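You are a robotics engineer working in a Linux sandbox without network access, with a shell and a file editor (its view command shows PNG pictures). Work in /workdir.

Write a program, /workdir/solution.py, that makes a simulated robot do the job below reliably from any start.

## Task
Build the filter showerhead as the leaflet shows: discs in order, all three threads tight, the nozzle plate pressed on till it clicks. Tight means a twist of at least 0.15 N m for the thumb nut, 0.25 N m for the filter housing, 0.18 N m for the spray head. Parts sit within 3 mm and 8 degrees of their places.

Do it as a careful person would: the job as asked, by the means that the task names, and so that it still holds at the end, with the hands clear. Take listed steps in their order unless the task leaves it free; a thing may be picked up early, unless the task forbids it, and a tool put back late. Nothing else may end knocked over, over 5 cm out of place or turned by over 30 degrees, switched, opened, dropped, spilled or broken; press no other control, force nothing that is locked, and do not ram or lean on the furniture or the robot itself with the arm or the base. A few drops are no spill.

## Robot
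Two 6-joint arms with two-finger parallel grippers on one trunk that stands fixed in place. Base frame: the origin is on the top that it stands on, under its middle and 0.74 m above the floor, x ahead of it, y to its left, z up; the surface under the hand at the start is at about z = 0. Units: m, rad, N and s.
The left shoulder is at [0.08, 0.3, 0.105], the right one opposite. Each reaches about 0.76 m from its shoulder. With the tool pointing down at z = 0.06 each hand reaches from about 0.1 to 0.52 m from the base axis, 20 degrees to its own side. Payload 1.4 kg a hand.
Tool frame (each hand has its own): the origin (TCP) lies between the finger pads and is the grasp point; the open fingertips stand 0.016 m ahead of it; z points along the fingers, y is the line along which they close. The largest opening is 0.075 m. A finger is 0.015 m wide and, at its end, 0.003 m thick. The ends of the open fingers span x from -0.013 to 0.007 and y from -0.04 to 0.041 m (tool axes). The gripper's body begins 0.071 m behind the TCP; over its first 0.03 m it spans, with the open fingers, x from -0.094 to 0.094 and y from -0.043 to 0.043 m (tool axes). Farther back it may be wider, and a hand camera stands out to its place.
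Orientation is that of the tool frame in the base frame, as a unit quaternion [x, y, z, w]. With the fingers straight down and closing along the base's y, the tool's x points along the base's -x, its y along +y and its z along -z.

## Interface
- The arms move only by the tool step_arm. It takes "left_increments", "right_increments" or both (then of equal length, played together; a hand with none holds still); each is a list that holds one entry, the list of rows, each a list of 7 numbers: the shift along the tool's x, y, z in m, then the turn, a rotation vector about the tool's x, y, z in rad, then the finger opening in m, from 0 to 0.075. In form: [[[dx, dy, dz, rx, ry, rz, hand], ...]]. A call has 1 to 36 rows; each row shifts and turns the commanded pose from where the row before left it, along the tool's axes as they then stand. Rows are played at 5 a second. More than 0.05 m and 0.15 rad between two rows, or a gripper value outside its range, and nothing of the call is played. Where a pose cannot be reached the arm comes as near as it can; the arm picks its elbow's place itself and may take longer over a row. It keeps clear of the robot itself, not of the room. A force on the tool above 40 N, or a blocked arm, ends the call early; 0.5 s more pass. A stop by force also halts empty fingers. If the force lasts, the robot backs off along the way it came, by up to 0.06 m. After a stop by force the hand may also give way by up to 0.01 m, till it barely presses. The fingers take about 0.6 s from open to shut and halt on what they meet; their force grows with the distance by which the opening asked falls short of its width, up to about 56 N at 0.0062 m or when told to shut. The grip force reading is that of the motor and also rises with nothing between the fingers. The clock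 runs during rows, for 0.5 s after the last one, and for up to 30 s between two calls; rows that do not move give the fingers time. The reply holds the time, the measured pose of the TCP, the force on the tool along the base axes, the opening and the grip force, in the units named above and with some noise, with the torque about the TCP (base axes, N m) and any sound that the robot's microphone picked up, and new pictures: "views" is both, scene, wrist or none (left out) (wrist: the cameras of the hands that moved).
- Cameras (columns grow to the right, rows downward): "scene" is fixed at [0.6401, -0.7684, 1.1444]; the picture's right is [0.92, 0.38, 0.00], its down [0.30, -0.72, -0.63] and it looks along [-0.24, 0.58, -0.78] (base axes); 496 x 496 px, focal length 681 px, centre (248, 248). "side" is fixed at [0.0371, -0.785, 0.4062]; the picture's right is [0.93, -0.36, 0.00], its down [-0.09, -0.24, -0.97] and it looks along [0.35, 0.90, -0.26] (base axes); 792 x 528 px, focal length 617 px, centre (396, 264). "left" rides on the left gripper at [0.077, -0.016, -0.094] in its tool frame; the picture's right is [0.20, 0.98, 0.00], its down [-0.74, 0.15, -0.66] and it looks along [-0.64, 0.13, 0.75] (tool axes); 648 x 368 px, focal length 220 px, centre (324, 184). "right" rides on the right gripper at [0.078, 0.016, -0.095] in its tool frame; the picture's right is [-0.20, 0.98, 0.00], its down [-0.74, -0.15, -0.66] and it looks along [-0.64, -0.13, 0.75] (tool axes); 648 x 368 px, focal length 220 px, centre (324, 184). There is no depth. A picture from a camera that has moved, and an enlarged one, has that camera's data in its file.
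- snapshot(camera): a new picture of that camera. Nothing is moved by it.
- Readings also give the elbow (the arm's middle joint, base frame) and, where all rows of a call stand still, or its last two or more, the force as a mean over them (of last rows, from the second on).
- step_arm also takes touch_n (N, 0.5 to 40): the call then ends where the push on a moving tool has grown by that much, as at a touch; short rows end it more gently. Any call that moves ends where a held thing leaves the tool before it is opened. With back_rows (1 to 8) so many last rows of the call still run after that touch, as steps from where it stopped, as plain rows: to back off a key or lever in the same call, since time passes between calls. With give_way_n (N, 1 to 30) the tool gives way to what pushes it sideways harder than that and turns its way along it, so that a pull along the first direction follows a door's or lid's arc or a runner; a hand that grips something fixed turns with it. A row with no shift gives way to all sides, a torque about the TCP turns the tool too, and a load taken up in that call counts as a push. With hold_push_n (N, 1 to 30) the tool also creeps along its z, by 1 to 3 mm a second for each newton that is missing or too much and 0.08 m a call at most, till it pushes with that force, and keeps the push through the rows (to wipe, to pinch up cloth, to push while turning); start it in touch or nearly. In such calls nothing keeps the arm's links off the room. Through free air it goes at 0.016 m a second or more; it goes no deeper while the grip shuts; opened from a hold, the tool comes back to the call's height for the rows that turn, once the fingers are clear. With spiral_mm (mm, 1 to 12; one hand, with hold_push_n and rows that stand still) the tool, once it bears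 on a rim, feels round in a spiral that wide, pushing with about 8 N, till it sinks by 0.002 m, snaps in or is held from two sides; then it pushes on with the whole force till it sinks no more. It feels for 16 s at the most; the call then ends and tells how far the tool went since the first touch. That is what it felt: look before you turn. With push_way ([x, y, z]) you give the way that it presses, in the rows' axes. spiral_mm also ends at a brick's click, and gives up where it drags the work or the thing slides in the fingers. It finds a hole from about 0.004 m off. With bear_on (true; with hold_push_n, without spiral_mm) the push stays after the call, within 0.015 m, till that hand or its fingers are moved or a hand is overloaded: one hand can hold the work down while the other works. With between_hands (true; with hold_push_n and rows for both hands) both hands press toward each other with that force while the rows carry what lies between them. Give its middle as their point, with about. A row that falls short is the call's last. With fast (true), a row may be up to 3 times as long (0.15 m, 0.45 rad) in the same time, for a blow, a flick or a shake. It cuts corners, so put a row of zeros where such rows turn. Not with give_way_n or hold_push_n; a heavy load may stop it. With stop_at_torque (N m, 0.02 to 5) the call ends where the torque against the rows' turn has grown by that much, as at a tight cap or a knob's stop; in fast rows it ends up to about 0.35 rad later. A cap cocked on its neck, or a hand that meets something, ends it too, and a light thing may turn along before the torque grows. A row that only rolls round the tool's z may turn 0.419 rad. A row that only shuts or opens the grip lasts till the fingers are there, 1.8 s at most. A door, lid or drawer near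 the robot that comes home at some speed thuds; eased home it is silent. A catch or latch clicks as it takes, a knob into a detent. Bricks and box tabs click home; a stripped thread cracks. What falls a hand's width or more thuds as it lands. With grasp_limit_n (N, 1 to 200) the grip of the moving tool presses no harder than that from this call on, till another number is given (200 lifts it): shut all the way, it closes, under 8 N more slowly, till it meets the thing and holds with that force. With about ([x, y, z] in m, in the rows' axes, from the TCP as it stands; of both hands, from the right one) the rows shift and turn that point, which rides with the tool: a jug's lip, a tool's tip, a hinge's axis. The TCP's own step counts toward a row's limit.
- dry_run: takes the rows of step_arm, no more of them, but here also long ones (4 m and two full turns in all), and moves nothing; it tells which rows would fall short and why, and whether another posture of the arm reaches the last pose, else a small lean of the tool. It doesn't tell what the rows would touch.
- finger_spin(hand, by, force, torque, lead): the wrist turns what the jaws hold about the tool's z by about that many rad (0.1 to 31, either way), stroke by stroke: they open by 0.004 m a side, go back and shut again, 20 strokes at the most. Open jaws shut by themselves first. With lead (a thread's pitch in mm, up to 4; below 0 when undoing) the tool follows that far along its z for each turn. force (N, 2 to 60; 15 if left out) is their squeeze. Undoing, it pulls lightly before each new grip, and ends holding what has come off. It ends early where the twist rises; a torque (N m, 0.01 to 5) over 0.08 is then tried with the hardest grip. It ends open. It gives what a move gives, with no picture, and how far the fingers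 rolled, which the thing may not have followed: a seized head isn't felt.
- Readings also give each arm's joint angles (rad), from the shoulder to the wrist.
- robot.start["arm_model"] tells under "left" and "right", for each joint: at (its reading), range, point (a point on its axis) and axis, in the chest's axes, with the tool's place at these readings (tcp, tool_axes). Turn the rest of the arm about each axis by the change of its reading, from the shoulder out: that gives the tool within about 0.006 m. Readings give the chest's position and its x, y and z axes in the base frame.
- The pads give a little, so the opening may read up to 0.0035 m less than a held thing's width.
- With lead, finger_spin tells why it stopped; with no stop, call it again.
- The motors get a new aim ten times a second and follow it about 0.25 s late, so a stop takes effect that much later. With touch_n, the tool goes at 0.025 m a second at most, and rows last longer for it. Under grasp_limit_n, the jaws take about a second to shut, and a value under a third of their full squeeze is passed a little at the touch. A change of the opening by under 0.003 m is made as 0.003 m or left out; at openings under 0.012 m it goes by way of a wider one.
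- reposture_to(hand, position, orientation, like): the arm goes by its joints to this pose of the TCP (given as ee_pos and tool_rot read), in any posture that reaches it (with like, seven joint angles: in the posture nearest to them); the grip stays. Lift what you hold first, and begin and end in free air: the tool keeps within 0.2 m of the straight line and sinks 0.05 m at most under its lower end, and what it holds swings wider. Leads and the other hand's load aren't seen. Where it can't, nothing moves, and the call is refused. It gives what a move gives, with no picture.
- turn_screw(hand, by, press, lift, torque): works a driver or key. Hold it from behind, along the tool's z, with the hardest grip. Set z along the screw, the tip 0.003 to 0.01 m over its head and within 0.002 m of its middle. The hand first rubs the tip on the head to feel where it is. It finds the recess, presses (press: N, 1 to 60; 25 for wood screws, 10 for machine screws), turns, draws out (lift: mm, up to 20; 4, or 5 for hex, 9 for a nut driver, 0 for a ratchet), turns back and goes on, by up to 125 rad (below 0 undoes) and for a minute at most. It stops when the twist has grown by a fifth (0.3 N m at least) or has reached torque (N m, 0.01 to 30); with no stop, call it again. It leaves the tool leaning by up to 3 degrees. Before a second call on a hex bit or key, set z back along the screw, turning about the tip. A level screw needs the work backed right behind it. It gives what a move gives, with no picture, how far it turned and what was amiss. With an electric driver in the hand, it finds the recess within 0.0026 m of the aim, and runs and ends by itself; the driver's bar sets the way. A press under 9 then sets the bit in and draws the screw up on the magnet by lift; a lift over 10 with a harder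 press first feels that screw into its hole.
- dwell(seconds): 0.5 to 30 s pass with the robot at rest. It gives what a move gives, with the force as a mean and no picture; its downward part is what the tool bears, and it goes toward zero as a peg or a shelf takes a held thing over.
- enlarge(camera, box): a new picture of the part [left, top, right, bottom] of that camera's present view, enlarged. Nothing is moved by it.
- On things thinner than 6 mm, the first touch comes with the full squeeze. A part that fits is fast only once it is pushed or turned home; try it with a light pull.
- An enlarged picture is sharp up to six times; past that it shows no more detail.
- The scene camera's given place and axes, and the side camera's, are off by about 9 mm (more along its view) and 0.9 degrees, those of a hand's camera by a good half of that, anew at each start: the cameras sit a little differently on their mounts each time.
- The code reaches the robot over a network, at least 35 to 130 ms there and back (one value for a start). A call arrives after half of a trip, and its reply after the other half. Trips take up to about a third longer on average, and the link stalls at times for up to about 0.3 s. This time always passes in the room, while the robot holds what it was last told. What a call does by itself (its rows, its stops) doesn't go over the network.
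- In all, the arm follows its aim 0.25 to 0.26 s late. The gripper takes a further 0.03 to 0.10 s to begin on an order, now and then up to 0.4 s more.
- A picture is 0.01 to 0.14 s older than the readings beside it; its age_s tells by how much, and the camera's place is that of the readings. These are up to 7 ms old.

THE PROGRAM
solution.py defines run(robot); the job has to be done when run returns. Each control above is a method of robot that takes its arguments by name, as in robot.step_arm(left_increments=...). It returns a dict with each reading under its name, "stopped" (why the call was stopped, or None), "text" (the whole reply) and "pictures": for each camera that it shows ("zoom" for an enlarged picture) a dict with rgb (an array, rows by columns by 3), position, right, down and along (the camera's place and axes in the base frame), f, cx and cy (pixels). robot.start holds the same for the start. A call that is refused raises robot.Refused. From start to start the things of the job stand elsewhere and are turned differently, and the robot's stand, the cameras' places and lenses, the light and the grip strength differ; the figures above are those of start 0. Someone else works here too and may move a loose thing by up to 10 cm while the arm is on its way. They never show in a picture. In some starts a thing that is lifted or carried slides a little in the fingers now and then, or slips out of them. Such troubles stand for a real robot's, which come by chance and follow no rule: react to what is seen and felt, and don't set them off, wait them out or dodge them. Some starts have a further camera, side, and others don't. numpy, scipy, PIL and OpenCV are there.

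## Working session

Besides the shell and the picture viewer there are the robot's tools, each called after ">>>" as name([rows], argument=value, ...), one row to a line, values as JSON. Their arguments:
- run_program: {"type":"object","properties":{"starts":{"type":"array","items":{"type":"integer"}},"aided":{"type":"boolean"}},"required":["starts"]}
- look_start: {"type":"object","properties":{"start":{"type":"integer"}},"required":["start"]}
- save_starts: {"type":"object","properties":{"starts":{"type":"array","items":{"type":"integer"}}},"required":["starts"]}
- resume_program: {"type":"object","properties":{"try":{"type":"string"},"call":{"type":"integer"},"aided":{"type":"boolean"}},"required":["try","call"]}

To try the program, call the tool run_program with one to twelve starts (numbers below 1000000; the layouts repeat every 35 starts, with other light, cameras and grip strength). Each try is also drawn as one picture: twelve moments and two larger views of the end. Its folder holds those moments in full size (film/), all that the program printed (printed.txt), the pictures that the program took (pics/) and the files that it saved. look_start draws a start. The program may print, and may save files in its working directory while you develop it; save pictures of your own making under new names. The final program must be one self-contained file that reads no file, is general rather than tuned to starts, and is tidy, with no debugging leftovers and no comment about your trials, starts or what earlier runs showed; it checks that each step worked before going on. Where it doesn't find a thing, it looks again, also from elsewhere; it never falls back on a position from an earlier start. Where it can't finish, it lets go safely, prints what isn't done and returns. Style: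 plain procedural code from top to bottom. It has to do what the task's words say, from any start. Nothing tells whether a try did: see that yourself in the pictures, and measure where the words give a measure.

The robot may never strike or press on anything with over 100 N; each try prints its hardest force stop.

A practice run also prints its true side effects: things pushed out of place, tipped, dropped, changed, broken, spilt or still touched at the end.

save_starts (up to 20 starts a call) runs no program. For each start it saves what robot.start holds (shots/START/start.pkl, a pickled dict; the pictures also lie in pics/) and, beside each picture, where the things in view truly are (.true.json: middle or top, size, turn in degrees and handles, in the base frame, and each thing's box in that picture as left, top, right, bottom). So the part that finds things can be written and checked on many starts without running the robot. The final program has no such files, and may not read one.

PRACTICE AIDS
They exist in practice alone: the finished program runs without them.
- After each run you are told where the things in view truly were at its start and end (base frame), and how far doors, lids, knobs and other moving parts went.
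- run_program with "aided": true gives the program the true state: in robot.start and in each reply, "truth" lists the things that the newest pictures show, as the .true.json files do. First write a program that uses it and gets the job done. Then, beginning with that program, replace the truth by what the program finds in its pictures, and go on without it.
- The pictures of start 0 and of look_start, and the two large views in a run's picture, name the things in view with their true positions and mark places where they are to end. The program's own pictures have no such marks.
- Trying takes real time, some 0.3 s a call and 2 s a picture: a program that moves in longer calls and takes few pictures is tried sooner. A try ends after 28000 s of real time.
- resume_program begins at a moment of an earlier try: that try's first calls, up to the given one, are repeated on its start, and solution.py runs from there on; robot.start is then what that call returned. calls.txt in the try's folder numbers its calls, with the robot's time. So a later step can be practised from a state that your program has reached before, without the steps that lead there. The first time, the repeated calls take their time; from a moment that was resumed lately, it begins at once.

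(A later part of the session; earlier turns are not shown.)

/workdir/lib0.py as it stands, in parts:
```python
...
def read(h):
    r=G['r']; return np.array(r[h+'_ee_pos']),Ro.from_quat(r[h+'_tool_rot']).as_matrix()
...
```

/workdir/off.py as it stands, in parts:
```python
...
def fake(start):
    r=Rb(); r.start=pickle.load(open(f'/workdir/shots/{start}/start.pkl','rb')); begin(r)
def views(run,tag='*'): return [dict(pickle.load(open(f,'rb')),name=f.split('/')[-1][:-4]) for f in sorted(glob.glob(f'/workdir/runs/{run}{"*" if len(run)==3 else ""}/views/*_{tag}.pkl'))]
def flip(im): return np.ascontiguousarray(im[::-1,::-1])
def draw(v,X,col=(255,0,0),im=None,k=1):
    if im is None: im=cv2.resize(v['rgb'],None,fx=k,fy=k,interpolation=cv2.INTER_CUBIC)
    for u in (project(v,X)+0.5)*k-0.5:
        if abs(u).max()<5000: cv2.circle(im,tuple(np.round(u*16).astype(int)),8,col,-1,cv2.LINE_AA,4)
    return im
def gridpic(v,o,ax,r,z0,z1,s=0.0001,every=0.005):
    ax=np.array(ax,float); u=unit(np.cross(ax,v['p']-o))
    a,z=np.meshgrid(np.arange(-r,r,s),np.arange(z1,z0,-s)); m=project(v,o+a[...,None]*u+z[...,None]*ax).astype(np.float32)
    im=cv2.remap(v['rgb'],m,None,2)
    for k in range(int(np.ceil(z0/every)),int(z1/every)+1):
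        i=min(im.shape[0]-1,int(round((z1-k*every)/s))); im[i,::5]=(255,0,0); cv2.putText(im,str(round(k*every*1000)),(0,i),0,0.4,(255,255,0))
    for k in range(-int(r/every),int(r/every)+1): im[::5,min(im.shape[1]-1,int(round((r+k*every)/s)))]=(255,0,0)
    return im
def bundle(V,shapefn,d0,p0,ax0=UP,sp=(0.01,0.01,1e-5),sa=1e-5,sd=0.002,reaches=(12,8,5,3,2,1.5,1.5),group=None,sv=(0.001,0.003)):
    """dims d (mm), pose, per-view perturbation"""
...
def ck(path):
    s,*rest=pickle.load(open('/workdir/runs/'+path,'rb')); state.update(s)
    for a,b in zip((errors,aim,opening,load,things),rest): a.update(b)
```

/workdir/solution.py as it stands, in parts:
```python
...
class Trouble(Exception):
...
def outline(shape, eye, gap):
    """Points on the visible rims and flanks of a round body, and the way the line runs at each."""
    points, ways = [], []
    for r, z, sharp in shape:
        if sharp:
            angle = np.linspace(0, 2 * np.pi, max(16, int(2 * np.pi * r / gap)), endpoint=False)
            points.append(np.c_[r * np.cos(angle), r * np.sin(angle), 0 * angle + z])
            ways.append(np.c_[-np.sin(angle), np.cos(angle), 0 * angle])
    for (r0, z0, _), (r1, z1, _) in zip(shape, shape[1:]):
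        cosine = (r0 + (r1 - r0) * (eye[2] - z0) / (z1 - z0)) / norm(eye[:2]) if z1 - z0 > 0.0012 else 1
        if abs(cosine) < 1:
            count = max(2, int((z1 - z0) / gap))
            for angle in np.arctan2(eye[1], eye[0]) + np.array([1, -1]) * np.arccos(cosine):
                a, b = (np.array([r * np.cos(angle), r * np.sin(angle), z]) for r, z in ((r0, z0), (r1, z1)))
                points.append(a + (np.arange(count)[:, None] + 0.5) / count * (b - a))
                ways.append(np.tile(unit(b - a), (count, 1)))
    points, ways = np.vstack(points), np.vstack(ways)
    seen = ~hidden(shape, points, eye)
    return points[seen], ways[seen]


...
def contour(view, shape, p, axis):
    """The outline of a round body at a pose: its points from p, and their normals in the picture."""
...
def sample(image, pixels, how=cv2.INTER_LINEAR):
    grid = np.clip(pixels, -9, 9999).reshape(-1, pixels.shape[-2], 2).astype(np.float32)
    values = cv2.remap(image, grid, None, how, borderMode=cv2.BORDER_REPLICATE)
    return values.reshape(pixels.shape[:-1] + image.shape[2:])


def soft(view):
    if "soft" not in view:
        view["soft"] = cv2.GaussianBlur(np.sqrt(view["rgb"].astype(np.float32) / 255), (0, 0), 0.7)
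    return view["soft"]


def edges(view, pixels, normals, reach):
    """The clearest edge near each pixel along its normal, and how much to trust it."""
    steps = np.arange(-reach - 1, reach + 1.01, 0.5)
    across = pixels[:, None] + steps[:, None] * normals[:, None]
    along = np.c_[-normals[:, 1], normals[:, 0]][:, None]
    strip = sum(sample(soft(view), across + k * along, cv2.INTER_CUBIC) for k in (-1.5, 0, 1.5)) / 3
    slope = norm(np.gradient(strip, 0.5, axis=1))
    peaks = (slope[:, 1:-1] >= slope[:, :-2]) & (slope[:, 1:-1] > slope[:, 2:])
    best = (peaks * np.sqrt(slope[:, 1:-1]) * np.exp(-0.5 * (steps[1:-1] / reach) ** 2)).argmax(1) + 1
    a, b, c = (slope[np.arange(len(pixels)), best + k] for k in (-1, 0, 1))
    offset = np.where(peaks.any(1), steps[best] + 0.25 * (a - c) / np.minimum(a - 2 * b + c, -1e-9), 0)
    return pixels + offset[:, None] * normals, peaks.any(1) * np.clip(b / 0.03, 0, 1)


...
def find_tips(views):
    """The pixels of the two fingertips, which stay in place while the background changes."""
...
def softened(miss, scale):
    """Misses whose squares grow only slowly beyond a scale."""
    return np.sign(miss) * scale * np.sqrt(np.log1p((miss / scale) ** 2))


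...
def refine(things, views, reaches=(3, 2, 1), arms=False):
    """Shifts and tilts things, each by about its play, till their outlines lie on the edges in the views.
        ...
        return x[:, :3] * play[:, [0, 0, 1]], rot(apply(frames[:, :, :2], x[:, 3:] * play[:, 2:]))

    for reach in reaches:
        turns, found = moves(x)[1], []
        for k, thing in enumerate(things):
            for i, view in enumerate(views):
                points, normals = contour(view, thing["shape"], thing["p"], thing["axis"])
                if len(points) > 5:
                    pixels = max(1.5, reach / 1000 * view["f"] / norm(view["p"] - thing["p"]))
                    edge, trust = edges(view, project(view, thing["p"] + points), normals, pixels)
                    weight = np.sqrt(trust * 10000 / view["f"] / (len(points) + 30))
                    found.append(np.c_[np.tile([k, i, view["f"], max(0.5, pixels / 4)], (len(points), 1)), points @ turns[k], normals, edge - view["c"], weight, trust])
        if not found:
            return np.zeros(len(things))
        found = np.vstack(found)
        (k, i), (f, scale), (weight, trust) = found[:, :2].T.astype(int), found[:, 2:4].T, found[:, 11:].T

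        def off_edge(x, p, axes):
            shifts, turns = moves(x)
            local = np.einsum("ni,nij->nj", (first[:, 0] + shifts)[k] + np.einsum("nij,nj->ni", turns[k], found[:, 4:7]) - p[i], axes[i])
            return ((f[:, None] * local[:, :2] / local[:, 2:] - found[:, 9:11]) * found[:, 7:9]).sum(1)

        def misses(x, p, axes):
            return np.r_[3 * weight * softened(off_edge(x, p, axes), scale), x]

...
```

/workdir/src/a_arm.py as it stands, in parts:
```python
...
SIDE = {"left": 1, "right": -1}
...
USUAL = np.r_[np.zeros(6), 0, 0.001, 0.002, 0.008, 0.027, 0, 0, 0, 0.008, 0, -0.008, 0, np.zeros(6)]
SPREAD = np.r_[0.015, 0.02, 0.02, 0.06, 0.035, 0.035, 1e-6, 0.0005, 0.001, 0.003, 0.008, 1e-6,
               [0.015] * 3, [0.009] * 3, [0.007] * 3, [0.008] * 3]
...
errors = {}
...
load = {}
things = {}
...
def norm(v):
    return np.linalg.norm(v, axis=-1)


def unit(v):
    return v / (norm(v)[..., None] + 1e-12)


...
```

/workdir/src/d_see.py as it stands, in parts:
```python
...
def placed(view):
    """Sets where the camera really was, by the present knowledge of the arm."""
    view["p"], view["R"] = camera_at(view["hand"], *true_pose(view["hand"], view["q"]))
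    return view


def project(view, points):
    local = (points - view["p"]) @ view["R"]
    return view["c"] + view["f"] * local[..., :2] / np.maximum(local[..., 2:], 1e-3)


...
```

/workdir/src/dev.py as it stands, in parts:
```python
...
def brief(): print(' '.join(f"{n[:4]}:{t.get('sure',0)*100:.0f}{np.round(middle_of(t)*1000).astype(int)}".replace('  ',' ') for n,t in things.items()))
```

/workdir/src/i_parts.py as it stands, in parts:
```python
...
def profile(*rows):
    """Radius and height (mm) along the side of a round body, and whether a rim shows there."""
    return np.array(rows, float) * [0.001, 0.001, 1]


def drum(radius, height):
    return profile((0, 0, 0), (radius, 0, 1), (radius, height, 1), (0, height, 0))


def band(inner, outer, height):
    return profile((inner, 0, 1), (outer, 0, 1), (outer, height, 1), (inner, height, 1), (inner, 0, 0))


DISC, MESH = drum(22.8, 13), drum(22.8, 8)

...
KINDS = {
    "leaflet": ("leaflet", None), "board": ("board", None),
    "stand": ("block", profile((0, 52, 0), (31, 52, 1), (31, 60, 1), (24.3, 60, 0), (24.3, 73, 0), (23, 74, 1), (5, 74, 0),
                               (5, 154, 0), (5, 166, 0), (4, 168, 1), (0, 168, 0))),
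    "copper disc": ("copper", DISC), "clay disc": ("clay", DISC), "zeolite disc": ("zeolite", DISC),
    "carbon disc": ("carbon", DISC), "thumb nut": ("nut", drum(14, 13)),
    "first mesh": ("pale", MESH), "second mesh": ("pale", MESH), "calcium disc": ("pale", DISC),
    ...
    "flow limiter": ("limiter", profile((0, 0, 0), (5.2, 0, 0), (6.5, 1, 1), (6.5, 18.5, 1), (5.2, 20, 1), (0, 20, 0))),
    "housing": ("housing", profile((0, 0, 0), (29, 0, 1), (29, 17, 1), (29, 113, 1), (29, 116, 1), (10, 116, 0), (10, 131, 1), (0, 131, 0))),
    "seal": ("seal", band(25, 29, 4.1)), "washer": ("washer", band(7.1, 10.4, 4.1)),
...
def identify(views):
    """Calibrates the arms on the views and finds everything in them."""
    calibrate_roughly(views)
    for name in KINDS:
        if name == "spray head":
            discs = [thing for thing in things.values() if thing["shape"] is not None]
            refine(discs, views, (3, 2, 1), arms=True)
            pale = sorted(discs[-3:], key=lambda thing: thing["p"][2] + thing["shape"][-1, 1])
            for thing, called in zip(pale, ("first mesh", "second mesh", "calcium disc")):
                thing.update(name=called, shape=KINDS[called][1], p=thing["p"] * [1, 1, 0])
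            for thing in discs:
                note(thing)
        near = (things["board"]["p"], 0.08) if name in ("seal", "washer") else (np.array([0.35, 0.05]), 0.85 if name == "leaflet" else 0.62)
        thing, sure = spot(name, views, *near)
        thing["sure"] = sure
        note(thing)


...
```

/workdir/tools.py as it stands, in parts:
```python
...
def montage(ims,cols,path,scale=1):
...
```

View /workdir/m.png

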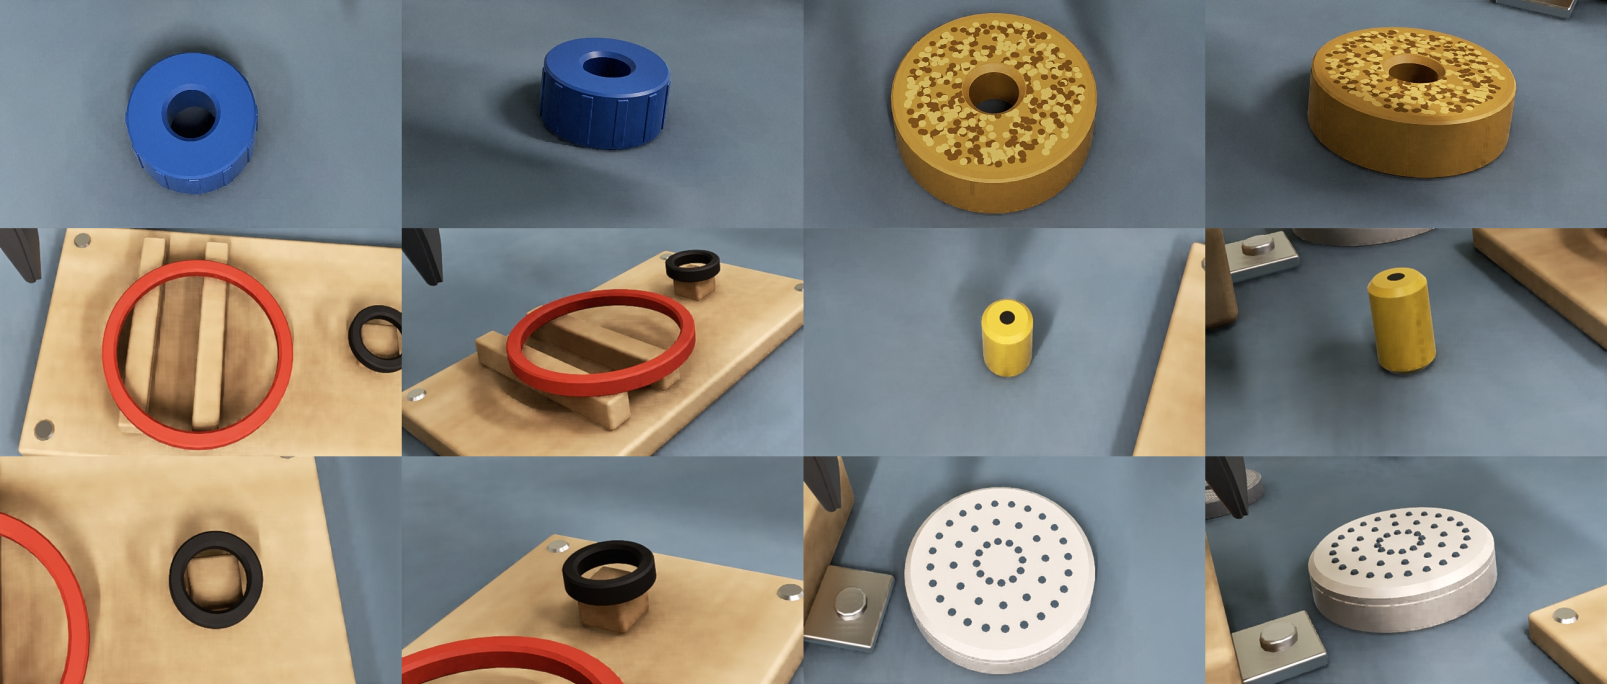

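```bash
cd /workdir; cat > t.py <<'E'
from off import *
fake(0); ck('021_start0/ck_survey.pkl'); e,th=pickle.load(open('all0.pkl','rb')); errors.update(e)
if isinstance(th,dict): things.update(th)
else: things.update({t['name']:t for t in th})
ims=[]
def V(tag): return [placed(v) for v in views('021_start0',tag)]
def go(tag,name,fn,d0,sl=slice(0,3),**k):
    W=V(tag)[sl]; t=things[name]
    for v in W:
        c=dict(t,play=(0.004,0.002,0)); refine([c],[v],(4,2,1)); v['p']=v['p']-(c['p']-t['p'])*k.get('a',0)
    k.pop('a',0)
    print(name,end=' '); d,p,ax,W,I=bundle(W,fn,d0,t['p']*[1,1,0] if name not in('seal','housing') else t['p'],t['axis'],**k); ims.extend(I)
disc=lambda r,h,c,hr:[(0,0,0),(r-c,0,0),(r,c,1),(r,h-c,1),(r-c,h,0),(hr,h,0),(hr,h-1,1),(hr,1,0),(0,1,0)]
go('nutt','thumb nut',disc,[14,13,0.8,5.2],reaches=(20,12,8,5,3,2,1.5),sd=0.001)
go('discc','copper disc',disc,[23,13,0.8,5.7],reaches=(20,12,8,5,3,2,1.5),sd=0.001)
go('discc','calcium disc',disc,[23,13,0.8,5.7],slice(3,6),reaches=(20,12,8,5,3,2,1.5),sd=0.001)
go('housingh','housing',lambda rc,hc,ri,rt,hs,hs2,rs,rn,hn:[(ri,hc,1),(ri,0,1),(rc,0,1),(rc,hc,1),(rt,hc,0),(rt,hs,1),(rs,hs,0),(rs,hs2,1),(rn,hs2,0),(rn,hn,1),(0,hn,0)],[29,16,25,28,113,116,28,10.5,131],sp=(0.005,0.005,0.001),sa=0.02)
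montage(ims,3,'m.png',0.75)
E
python3 t.py
```

```text
thumb nut dims [13.78 16.56  3.06  4.9 ] p [325.4 102.1  -0. ] ax [-0.  0.  1.] res 0.17
copper disc dims [22.33  5.12 -2.98  6.29] p [421.6 105.6   0. ] ax [0. 0. 1.] res 0.26
calcium disc dims [22.91 14.89  1.66  5.2 ] p [306.3 221.6   0. ] ax [0. 0. 1.] res 0.13
housing dims [ 28.64   6.25  26.02  27.81 115.38 115.37  27.85   7.   129.85] p [ 567.7 -222.7   31.7] ax [0.668 0.744 0.011] res 0.24
```

View /workdir/m.png

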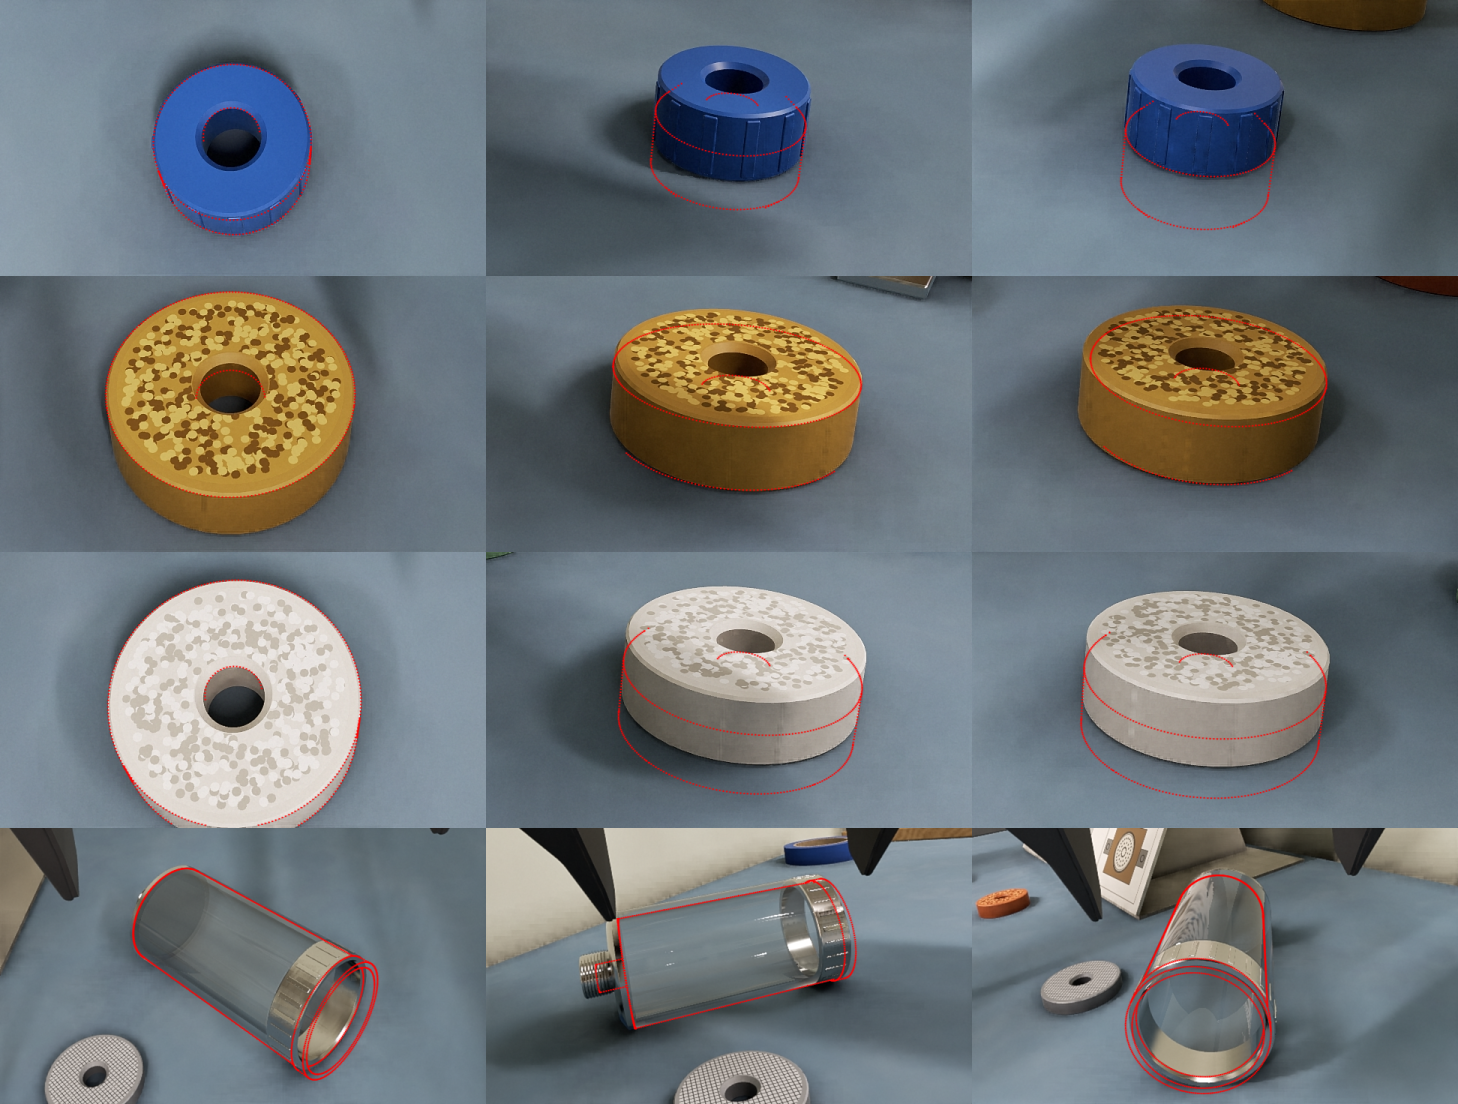

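```bash
cd /workdir; python3 - <<'E'
import re
s=open('src/e_match.py').read()
s=s.replace('''def edges(view, pixels, normals, reach):''','''def best_shift(view, pixels, normals, reach):
    """The shift, of up to about so many pixels, that lays an outline best on edges that run its way."""
    if "grain" not in view:
        x, y = (cv2.Sobel(soft(view), -1, k, 1 - k) / 8 for k in (1, 0))
        view["grain"] = np.dstack([(x * x - y * y).sum(-1), (2 * x * y).sum(-1)]) / ((x * x + y * y).sum(-1, keepdims=True) + 1e-4)
    grain = cv2.GaussianBlur(view["grain"], (0, 0), reach / 22)
    shifts = np.stack(np.meshgrid(*[np.linspace(-reach, reach, 31)] * 2), -1).reshape(-1, 2)
    doubled = np.c_[normals[:, 0] ** 2 - normals[:, 1] ** 2, 2 * normals[:, 0] * normals[:, 1]]
    scores = np.einsum("snk,nk->s", sample(grain, shifts[:, None] + pixels), doubled)
    return shifts[(scores * (1 - 0.25 * (norm(shifts) / reach) ** 2)).argmax()]


def edges(view, pixels, normals, reach):''')
open('src/e_match.py','w').write(s)
s=open('src/g_calib.py').read()
s=s.replace('''                    pixels = max(1.5, reach / 1000 * view["f"] / norm(view["p"] - thing["p"]))
                    edge, trust = edges(view, project(view, thing["p"] + points), normals, pixels)
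''','''                    pixels = max(1.5, reach / 1000 * view["f"] / norm(view["p"] - thing["p"]))
                    at = project(view, thing["p"] + points)
                    if pixels > 8:
                        edge, trust = edges(view, at + best_shift(view, at, normals, pixels), normals, 3 + pixels / 8)
                    else:
                        edge, trust = edges(view, at, normals, pixels)
''')
open('src/g_calib.py','w').write(s)
E
cat > t.py <<'E'
from off import *
fake(0); ck('021_start0/ck_survey.pkl'); e,th=pickle.load(open('all0.pkl','rb')); errors.update(e)
if isinstance(th,dict): things.update(th)
else: things.update({t['name']:t for t in th})
ims=[]
def V(tag): return [placed(v) for v in views('021_start0',tag)]
def go(tag,name,fn,d0,sl=slice(0,3),**k):
    W=V(tag)[sl]; t=dict(things[name],shape=np.array(fn(*d0),float)*[0.001,0.001,1])
    if name not in('seal','housing'): t['p']=t['p']*[1,1,0]
    for v in W:
        c=dict(t,play=(0.006,0.006,0)); s=refine([c],[v],(12,5,2,1,0.5)); print(np.round((c['p']-t['p'])*1000,1),s,end=' '); v['p']=v['p']-(c['p']-t['p'])
    print(name,end=' '); d,p,ax,W,I=bundle(W,fn,d0,t['p'],t['axis'],**k); ims.extend(I)
disc=lambda r,h,c,hr:[(0,0,0),(r-c,0,0),(r,c,1),(r,h-c,1),(r-c,h,0),(hr,h,0),(hr,h-1,1),(hr,1,0),(0,1,0)]
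def disc(r,h,c,hr): return [(hr,0,0),(r-c,0,0),(r,c,1),(r,h-c,1),(r-c,h,0),(hr+1.5,h,0),(hr,h-1.5,1),(hr,0,0)]
go('nutt','thumb nut',disc,[14,13,0.8,5.2],reaches=(5,3,2,1.5),sd=0.001)
go('discc','copper disc',disc,[23,13,0.8,5.7],reaches=(5,3,2,1.5),sd=0.001)
go('discc','calcium disc',disc,[23,13,0.8,5.7],slice(3,6),reaches=(5,3,2,1.5),sd=0.001)
go('housingh','housing',lambda rc,hc,ri,rt,hs,hs2,rs,rn,hn:[(ri,hc,1),(ri,0,1),(rc,0,1),(rc,hc,1),(rt,hc,0),(rt,hs,1),(rs,hs,0),(rs,hs2,1),(rn,hs2,0),(rn,hn,1),(0,hn,0)],[29,16,25,28,113,116,28,10.5,131],sp=(0.005,0.005,0.001),sa=0.02)
montage(ims,3,'m.png',0.75)
E
python3 t.py
```

```text
[-0.7 -0.2  2.1] [0.5531] [ 0.6 -1.6  6.5] [0.5576] [-1.2 -0.2  9.4] [0.471] thumb nut dims [13.95 14.03  1.01  5.31] p [329.7 103.4   0. ] ax [0. 0. 1.] res 0.17
[-0.4  0.1  1.1] [0.674] [-1.9 -1.5  3.1] [0.5896] [-1.7  0.7  4.4] [0.5655] copper disc dims [23.02 13.28  0.64  5.64] p [423.2 105.7   0. ] ax [0. 0. 1.] res 0.1
[-0.  -0.   0.9] [0.6641] [ 0.4 -2.1  5.1] [0.544] [0.5 0.  6.7] [0.556] calcium disc dims [23.06 13.26  0.61  5.64] p [308.6 223.8   0. ] ax [0. 0. 1.] res 0.09
[7.1 7.2 0.9] [0.3808] [9.6 1.8 2.5] [0.403] [ 4.3 -0.5  7. ] [0.348] housing dims [ 28.51  16.69  26.3   28.57 111.81 111.79  28.62   9.92 129.06] p [ 559.6 -222.3   30.2] ax [0.662 0.749 0.022] res 0.34
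```

View /workdir/m.png

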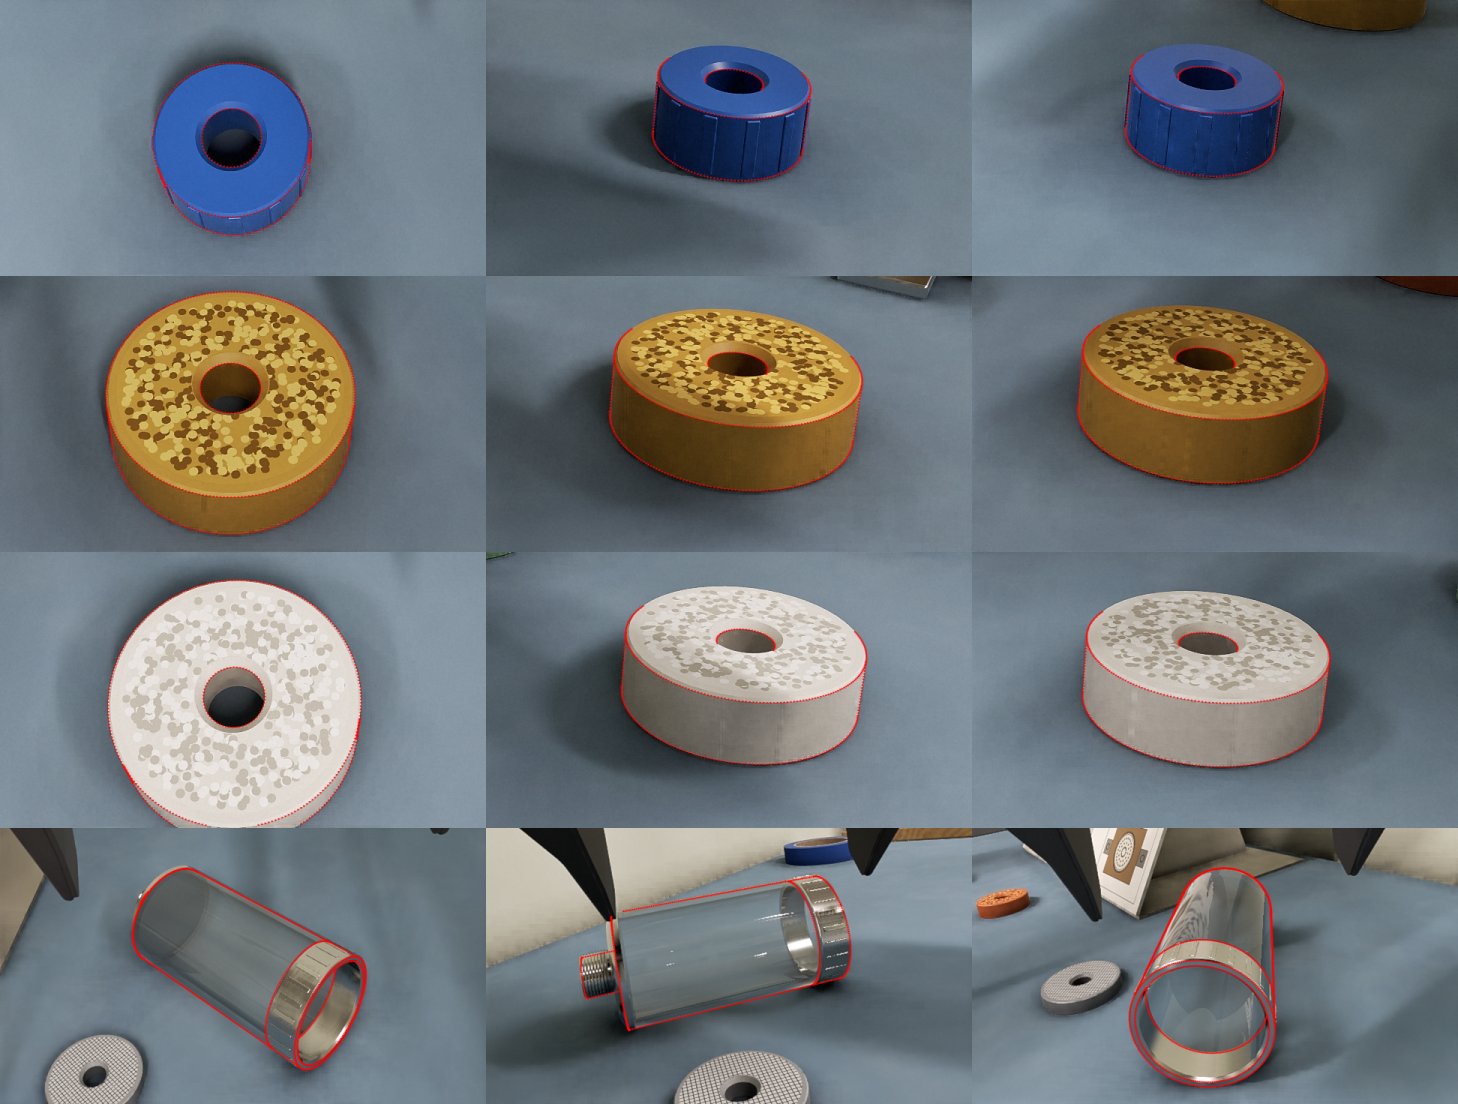

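```bash
cd /workdir; python3 - <<'E'
s=open('src/e_match.py').read()
old=s[s.index('    points, ways = [], []\n    for r, z, sharp in shape:'):s.index('    for (r0, z0, _), (r1, z1, _) in zip(shape, shape[1:]):')]
new='''    points, ways = [], []
    for i, (r, z, sharp) in enumerate(shape):
        if r > 0:
            angle = np.linspace(0, 2 * np.pi, max(16, int(2 * np.pi * r / gap)), endpoint=False)
            out = eye[0] * np.cos(angle) + eye[1] * np.sin(angle) - r
            facing = [dz * out > dr * (eye[2] - z) for dr, dz, _ in np.diff(shape[max(i - 1, 0):i + 2], axis=0)]
            angle = angle[(facing[0] != facing[-1]) | (sharp > 0)]
            points.append(np.c_[r * np.cos(angle), r * np.sin(angle), 0 * angle + z])
            ways.append(np.c_[-np.sin(angle), np.cos(angle), 0 * angle])
'''
s=s.replace(old,new)
open('src/e_match.py','w').write(s)
E
cat > t.py <<'E'
from off import *
fake(0); ck('021_start0/ck_survey.pkl'); e,th=pickle.load(open('all0.pkl','rb')); errors.update(e)
if isinstance(th,dict): things.update(th)
else: things.update({t['name']:t for t in th})
W=[placed(v) for v in views('021_start0','housingh')]
fn=lambda rc,hc,ri,rt,hs,hs2,rs,rn,hn:[(ri-1.3,hc,1),(ri-1.3,1.3,0),(ri,0,1),(rc,0,1),(rc,hc,1),(rt,hc,0),(rt,hs,0),(rs,hs,1),(rs,hs2,1),(rn,hs2,0),(rn,hn,1),(0,hn,0)]
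d0=[29,16.5,26.3,27.5,112,115,28,10.2,130]
t=dict(things['housing'],shape=np.array(fn(*d0),float)*[0.001,0.001,1],p=np.array([0.5596,-0.2223,0.029]),axis=unit(np.array([0.662,0.749,0])))
for v in W:
    c=dict(t,play=(0.006,0.006,0)); s=refine([c],[v],(12,5,2,1,0.5)); print(np.round((c['p']-t['p'])*1000,1),s,end=' '); v['p']=v['p']-(c['p']-t['p'])
d,p,ax,W,I=bundle(W,fn,d0,t['p'],t['axis'],sp=(0.005,0.005,0.001),sa=0.02,reaches=(4,3,2,1.5),sd=0.0005)
G=[gridpic(v,p,ax,0.033,-0.012,0.14,s=0.00016) for v in W[:2]]
im=np.hstack(G+[np.pad(np.vstack(I[:2]),[(0,G[0].shape[0]-736),(0,0),(0,0)])])
cv2.imwrite('m.png',im[...,::-1])
E
python3 t.py
```

```text
[5.6 3.9 3.3] [0.4519] [7.8 1.2 4.9] [0.3962] [6.4 1.  4.1] [0.4597] dims [ 28.95  16.12  26.67  28.21 111.77 114.49  28.27   9.73 128.66] p [ 558.7 -221.4   28.6] ax [0.658 0.753 0.02 ] res 0.29
```

View /workdir/m.png

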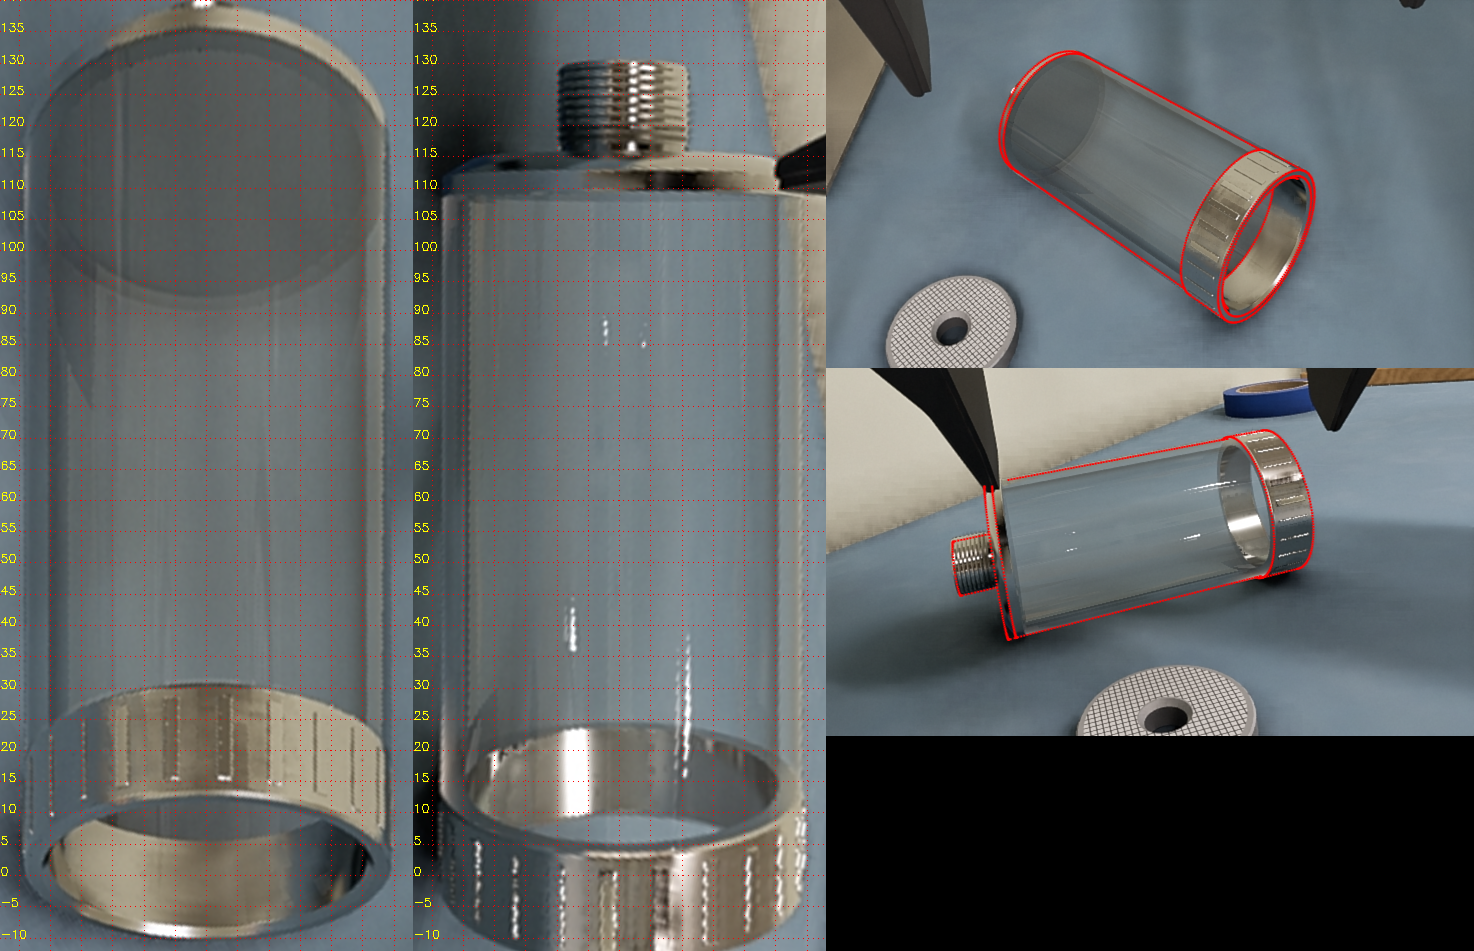

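```bash
cd /workdir
python3 - <<'E'
s=open('src/i_parts.py').read()
a=s.index('def drum(');b=s.index('def band(')
s=s[:a]+'''def disc(hole, radius, height):
    return profile((hole, 0, 1), (radius, 0, 0), (radius, 0.3, 1), (radius, height - 0.7, 1), (radius - 0.7, height, 0),
                   (hole + 1.4, height, 0), (hole, height - 1.4, 1), (hole, 0, 0))


'''+s[b:]
s=s.replace("DISC, MESH = drum(22.8, 13), drum(22.8, 8)","DISC, MESH = disc(5.6, 23, 13), disc(5.6, 23, 8)")
s=s.replace("drum(14, 13)","disc(5.3, 14, 13)")
s=s.replace('''profile((0, 0, 0), (29, 0, 1), (29, 17, 1), (29, 113, 1), (29, 116, 1), (10, 116, 0), (10, 131, 1), (0, 131, 0))),''',
'''profile((0, 16, 0), (24.8, 16, 0), (24.8, 1.5, 0), (26.3, 0, 1), (29, 0, 1), (29, 16, 1), (28.4, 16, 0),
                                   (28.4, 110.5, 1), (28.4, 113.5, 1), (24, 116, 0), (10.4, 116, 0), (10.4, 131, 1), (0, 131, 0))),''')
s=s.replace('thing["p"][2] + thing["shape"][-1, 1])','thing["p"][2] + thing["shape"][:, 1].max())')
open('src/i_parts.py','w').write(s)
E
export OMP_NUM_THREADS=1
cat > t.py <<'E'
from off import *
import copy
fake(0); ck('021_start0/ck_survey.pkl')
for n in things: things[n]['shape']=KINDS[n][1]
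V=views('021_start0','survey')
for v in V: placed(v)
for h in SIDE: find_tips([v for v in V[:16] if v['hand']==h])
for h in SIDE: errors[h]=USUAL.copy()
for v in V: placed(v)
things.clear(); t0=time.time(); identify(V[:16]); print(time.time()-t0)
pickle.dump((dict(errors),dict(things)),open('id0b.pkl','wb'))
brief()
E
python3 t.py
```

```text
46.15372443199158
leaf:116[699 166  0] boar:67[ 331 -244  0] stan:106[407 -51 88] copp:113[420 106 10] clay:100[542 104 10] zeol:117[410 201 10] carb:104[505 271 10] thum:103[327 103 11] firs:117[242 55  4] seco:102[ 546 -111  4] calc:102[306 224  7] spra:104[295 -25 36] nozz:117[ 423 -158  12] flow:99[ 325 -133  14] hous:114[ 603 -176  33] seal:108[ 328 -225  24] wash:82[ 335 -284  24]
```

```bash
cd /workdir; export OMP_NUM_THREADS=1
python3 - <<'E'
s=open('src/g_calib.py').read()
s=s.replace("return np.r_[3 * weight * softened(off_edge(x, p, axes), scale), x]","return np.r_[(GAIN if arms else 3) * weight * softened(off_edge(x, p, axes), scale), x]")
open('src/g_calib.py','w').write(s)
E
cat > t.py <<'E'
from off import *
import copy
fake(0); ck('021_start0/ck_survey.pkl')
V=views('021_start0','survey')
for v in V: placed(v)
for h in SIDE: find_tips([v for v in V[:16] if v['hand']==h])
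Z=[(n,v) for n,tag,sl in (('thumb nut','nutt',slice(0,3)),('copper disc','discc',slice(0,3)),('calcium disc','discc',slice(3,6)),('spray head','heads',slice(0,3)),('nozzle plate','platen',slice(0,3)),('flow limiter','limiterf',slice(0,3))) for v in views('021_start0',tag)[sl]]
for GAIN,zp,st in eval(sys.argv[1]):
    e,th=pickle.load(open('id0b.pkl','rb')); errors.update(e); things.update(th)
    for v in V: placed(v)
    firm=[things[n] for n in KINDS if n not in('leaflet','board','housing','seal','washer')]
    for t in firm: t.update(p=t['p']*[1,1,0],play=(0.01,zp,0))
    t0=time.time(); refine(firm,V if st else V[:16],(6,3,2,1,1),arms=True); t1=time.time()-t0
    out=[]
    for n,v in Z:
        c=dict(things[n],play=(0.006,0.006,0)); refine([c],[placed(v)],(10,4,2,1,0.5)); out.append((c['p']-things[n]['p']*[1,1,0])*1000)
    out=np.array(out); print(GAIN,zp,st,round(t1),'xy',np.round(norm(out[:,:2]),1),'\n   z',np.round(out[:,2],1))
    print('   ',[np.round((errors[h]-USUAL)/SPREAD,1)[7:11] for h in SIDE], things['stand']['p'],flush=True)
E
python3 t.py "[(3,0.001,1),(3,0,1),(1,0,1)]" > a.txt & python3 t.py "[(0.5,0,1),(0.25,0,1),(1,0,0)]" > b.txt; wait; cat a.txt b.txt
```

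```text
Traceback (most recent call last):
  File "/workdir/t.py", line 13, in <module>
    t0=time.time(); refine(firm,V if st else V[:16],(6,3,2,1,1),arms=True); t1=time.time()-t0
                    ~~~~~~^^^^^^^^^^^^^^^^^^^^^^^^^^^^^^^^^^^^^^^^^^^^^^^^
  File "<string>", line 747, in refine
  File "<string>", line 678, in calibrate
  File "<string>", line 676, in total
  File "<string>", line 745, in misses
NameError: name 'GAIN' is not defined
Traceback (most recent call last):
  File "/workdir/t.py", line 13, in <module>
    t0=time.time(); refine(firm,V if st else V[:16],(6,3,2,1,1),arms=True); t1=time.time()-t0
                    ~~~~~~^^^^^^^^^^^^^^^^^^^^^^^^^^^^^^^^^^^^^^^^^^^^^^^^
  File "<string>", line 747, in refine
  File "<string>", line 678, in calibrate
  File "<string>", line 676, in total
  File "<string>", line 745, in misses
NameError: name 'GAIN' is not defined
```

```bash
cd /workdir; export OMP_NUM_THREADS=1
sed -i 's/^import copy/import off/; s/^    e,th=pickle.load/    off.GAIN=GAIN; e,th=pickle.load/' t.py
python3 t.py "[(3,0.001,1),(3,0,1),(1,0,1)]" > a.txt 2>&1 & python3 t.py "[(0.5,0,1),(0.25,0,1),(1,0,0)]" > b.txt 2>&1; wait; tail -n 12 a.txt b.txt
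```

```text
==> a.txt <==
3 0.001 1 16 xy [1.9 2.5 2.3 0.8 1.2 1.4 1.3 1.4 2.3 2.8 2.2 0.6 2.9 1.7 2.1 1.8 2.  1.6] 
   z [10.8  7.9  8.9  8.2  7.5  7.9  8.8  7.2  8.1  2.   3.8  3.3  1.9  4.3  3.2  3.5  5.   3.8]
    [array([-2.9, -0.7, -0.8, -0.3]), array([-1.9,  1.3, -2.1, -1.8])] [ 0.4071 -0.0506  0.0002]
3 0 1 15 xy [2.7 1.5 1.7 1.  0.6 0.8 2.2 1.7 1.1 3.  1.5 0.6 3.4 1.5 2.3 3.  0.8 1.3] 
   z [ 9.3  6.4  7.1  7.9  7.2  7.5  7.2  5.3  6.1 -0.3  1.7  1.2  0.5  3.4  1.9  0.8  2.9  1.5]
    [array([-2.7, -0.9, -2.2, -0.7]), array([-0.7, -2.9, -2.6, -1.8])] [ 0.4065 -0.0507  0.    ]
1 0 1 15 xy [2.6 2.3 1.5 1.3 1.2 1.  1.8 1.3 1.9 2.8 1.9 0.8 3.4 1.9 2.5 2.6 1.1 1.6] 
   z [9.7 6.7 7.7 8.4 7.4 7.9 7.8 5.8 6.9 0.1 2.1 1.4 0.8 3.7 2.1 1.2 3.2 1.8]
    [array([-2.9, -0.9, -1.5, -1.1]), array([-1. , -1.9, -2.5, -2.2])] [ 0.4067 -0.0509  0.    ]

==> b.txt <==
0.5 0 1 15 xy [2.1 2.5 1.2 1.5 1.3 1.  1.4 1.2 1.9 2.4 1.7 1.2 3.1 2.1 2.4 2.3 1.  1.7] 
   z [9.8 7.  8.2 8.3 7.3 8.  7.9 5.9 7.2 0.7 2.5 1.7 1.  3.6 2.1 1.6 3.4 1.9]
    [array([-1.9, -0.6, -0.4, -0.7]), array([-0.8, -1.2, -1.3, -1.8])] [ 0.4068 -0.051   0.    ]
0.25 0 1 16 xy [2.1 2.6 0.7 1.9 1.5 0.8 1.6 1.  1.5 3.1 1.9 3.3 3.4 2.7 3.  3.1 0.7 2.5] 
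   z [9.9 6.9 7.8 8.1 7.1 7.6 7.8 5.4 6.5 3.4 4.5 3.5 2.5 4.2 2.9 4.1 5.  3.4]
    [array([-0.7, -0.3, -0.1, -0.2]), array([-0.3, -0.2, -0.1, -0.5])] [ 0.4073 -0.0512  0.    ]
1 0 0 7 xy [4.4 1.7 1.6 2.9 2.1 2.3 4.  0.8 1.6 3.4 2.7 4.8 2.  1.2 4.  3.5 1.3 3.5] 
   z [7.  4.9 5.2 4.8 4.9 4.7 5.  3.8 4.  2.  2.3 2.3 1.4 2.3 2.3 2.6 2.8 2.2]
    [array([-0.3, -1.2, -1.5, -1.4]), array([ 0.5,  0.4, -0.1,  0.2])] [ 0.4072 -0.051   0.    ]
```

```bash
cd /workdir; export OMP_NUM_THREADS=1
cat > t.py <<'E'
from off import *
import off
fake(0); ck('021_start0/ck_survey.pkl')
V=views('021_start0','survey')
for v in V: placed(v)
for h in SIDE: find_tips([v for v in V[:16] if v['hand']==h])
off.GAIN=1; e,th=pickle.load(open('id0b.pkl','rb')); errors.update(e); things.update(th)
for v in V: placed(v)
firm=[things[n] for n in KINDS if n not in('leaflet','board','housing','seal','washer')]
for t in firm: t.update(p=t['p']*[1,1,0],play=(0.01,0,0))
refine(firm,V,(6,3,2,1,1),arms=True)
t=things['stand']; ims=[]
for v in V[16::2]:
    c=dict(t,play=(0.006,0.006,0)); s=refine([c],[placed(v)],(12,4,2,1,0.5)); print(v['hand'],np.round((c['p']-t['p'])*1000,1),s,v['p'])
    ims.append(flip(draw(v,t['p']+contour(v,t['shape'],t['p'],t['axis'])[0])))
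montage(ims,3,'m.png',0.8)
for h in SIDE: print(np.round((errors[h]-USUAL)/SPREAD,1))
E
python3 t.py
```

```text
left [-1.1  1.5  9. ] [0.6664] [0.3616 0.1379 0.2145]
left [ 1.5 -0.7  0.7] [0.623] [0.2324 0.0812 0.1249]
left [-0.5  1.6 10.1] [0.6772] [ 0.1966 -0.0653  0.1907]
right [-1.7  0.4  0.8] [0.6108] [ 0.2081 -0.0024  0.2021]
right [ 0.3 -0.6  4. ] [0.666] [ 0.2099 -0.1524  0.1207]
right [-0.5 -1.5  1.1] [0.7197] [ 0.3226 -0.2414  0.1838]
[-0.5  0.7 -1.2 -0.7 -1.4  0.2  0.  -2.9 -0.9 -1.5 -1.1  0.  -1.1 -0.2 -0.  -0.4  0.1 -0.3  1.1  0.1 -1.4 -0.9  0.2  1.2]
[-0.1  1.2 -0.6  1.7  0.7  0.2 -0.  -1.  -1.9 -2.5 -2.2  0.   0.9  0.1 -0.9 -0.2 -2.  -0.1  0.8  0.5  0.7  0.  -2.3  0.3]
```

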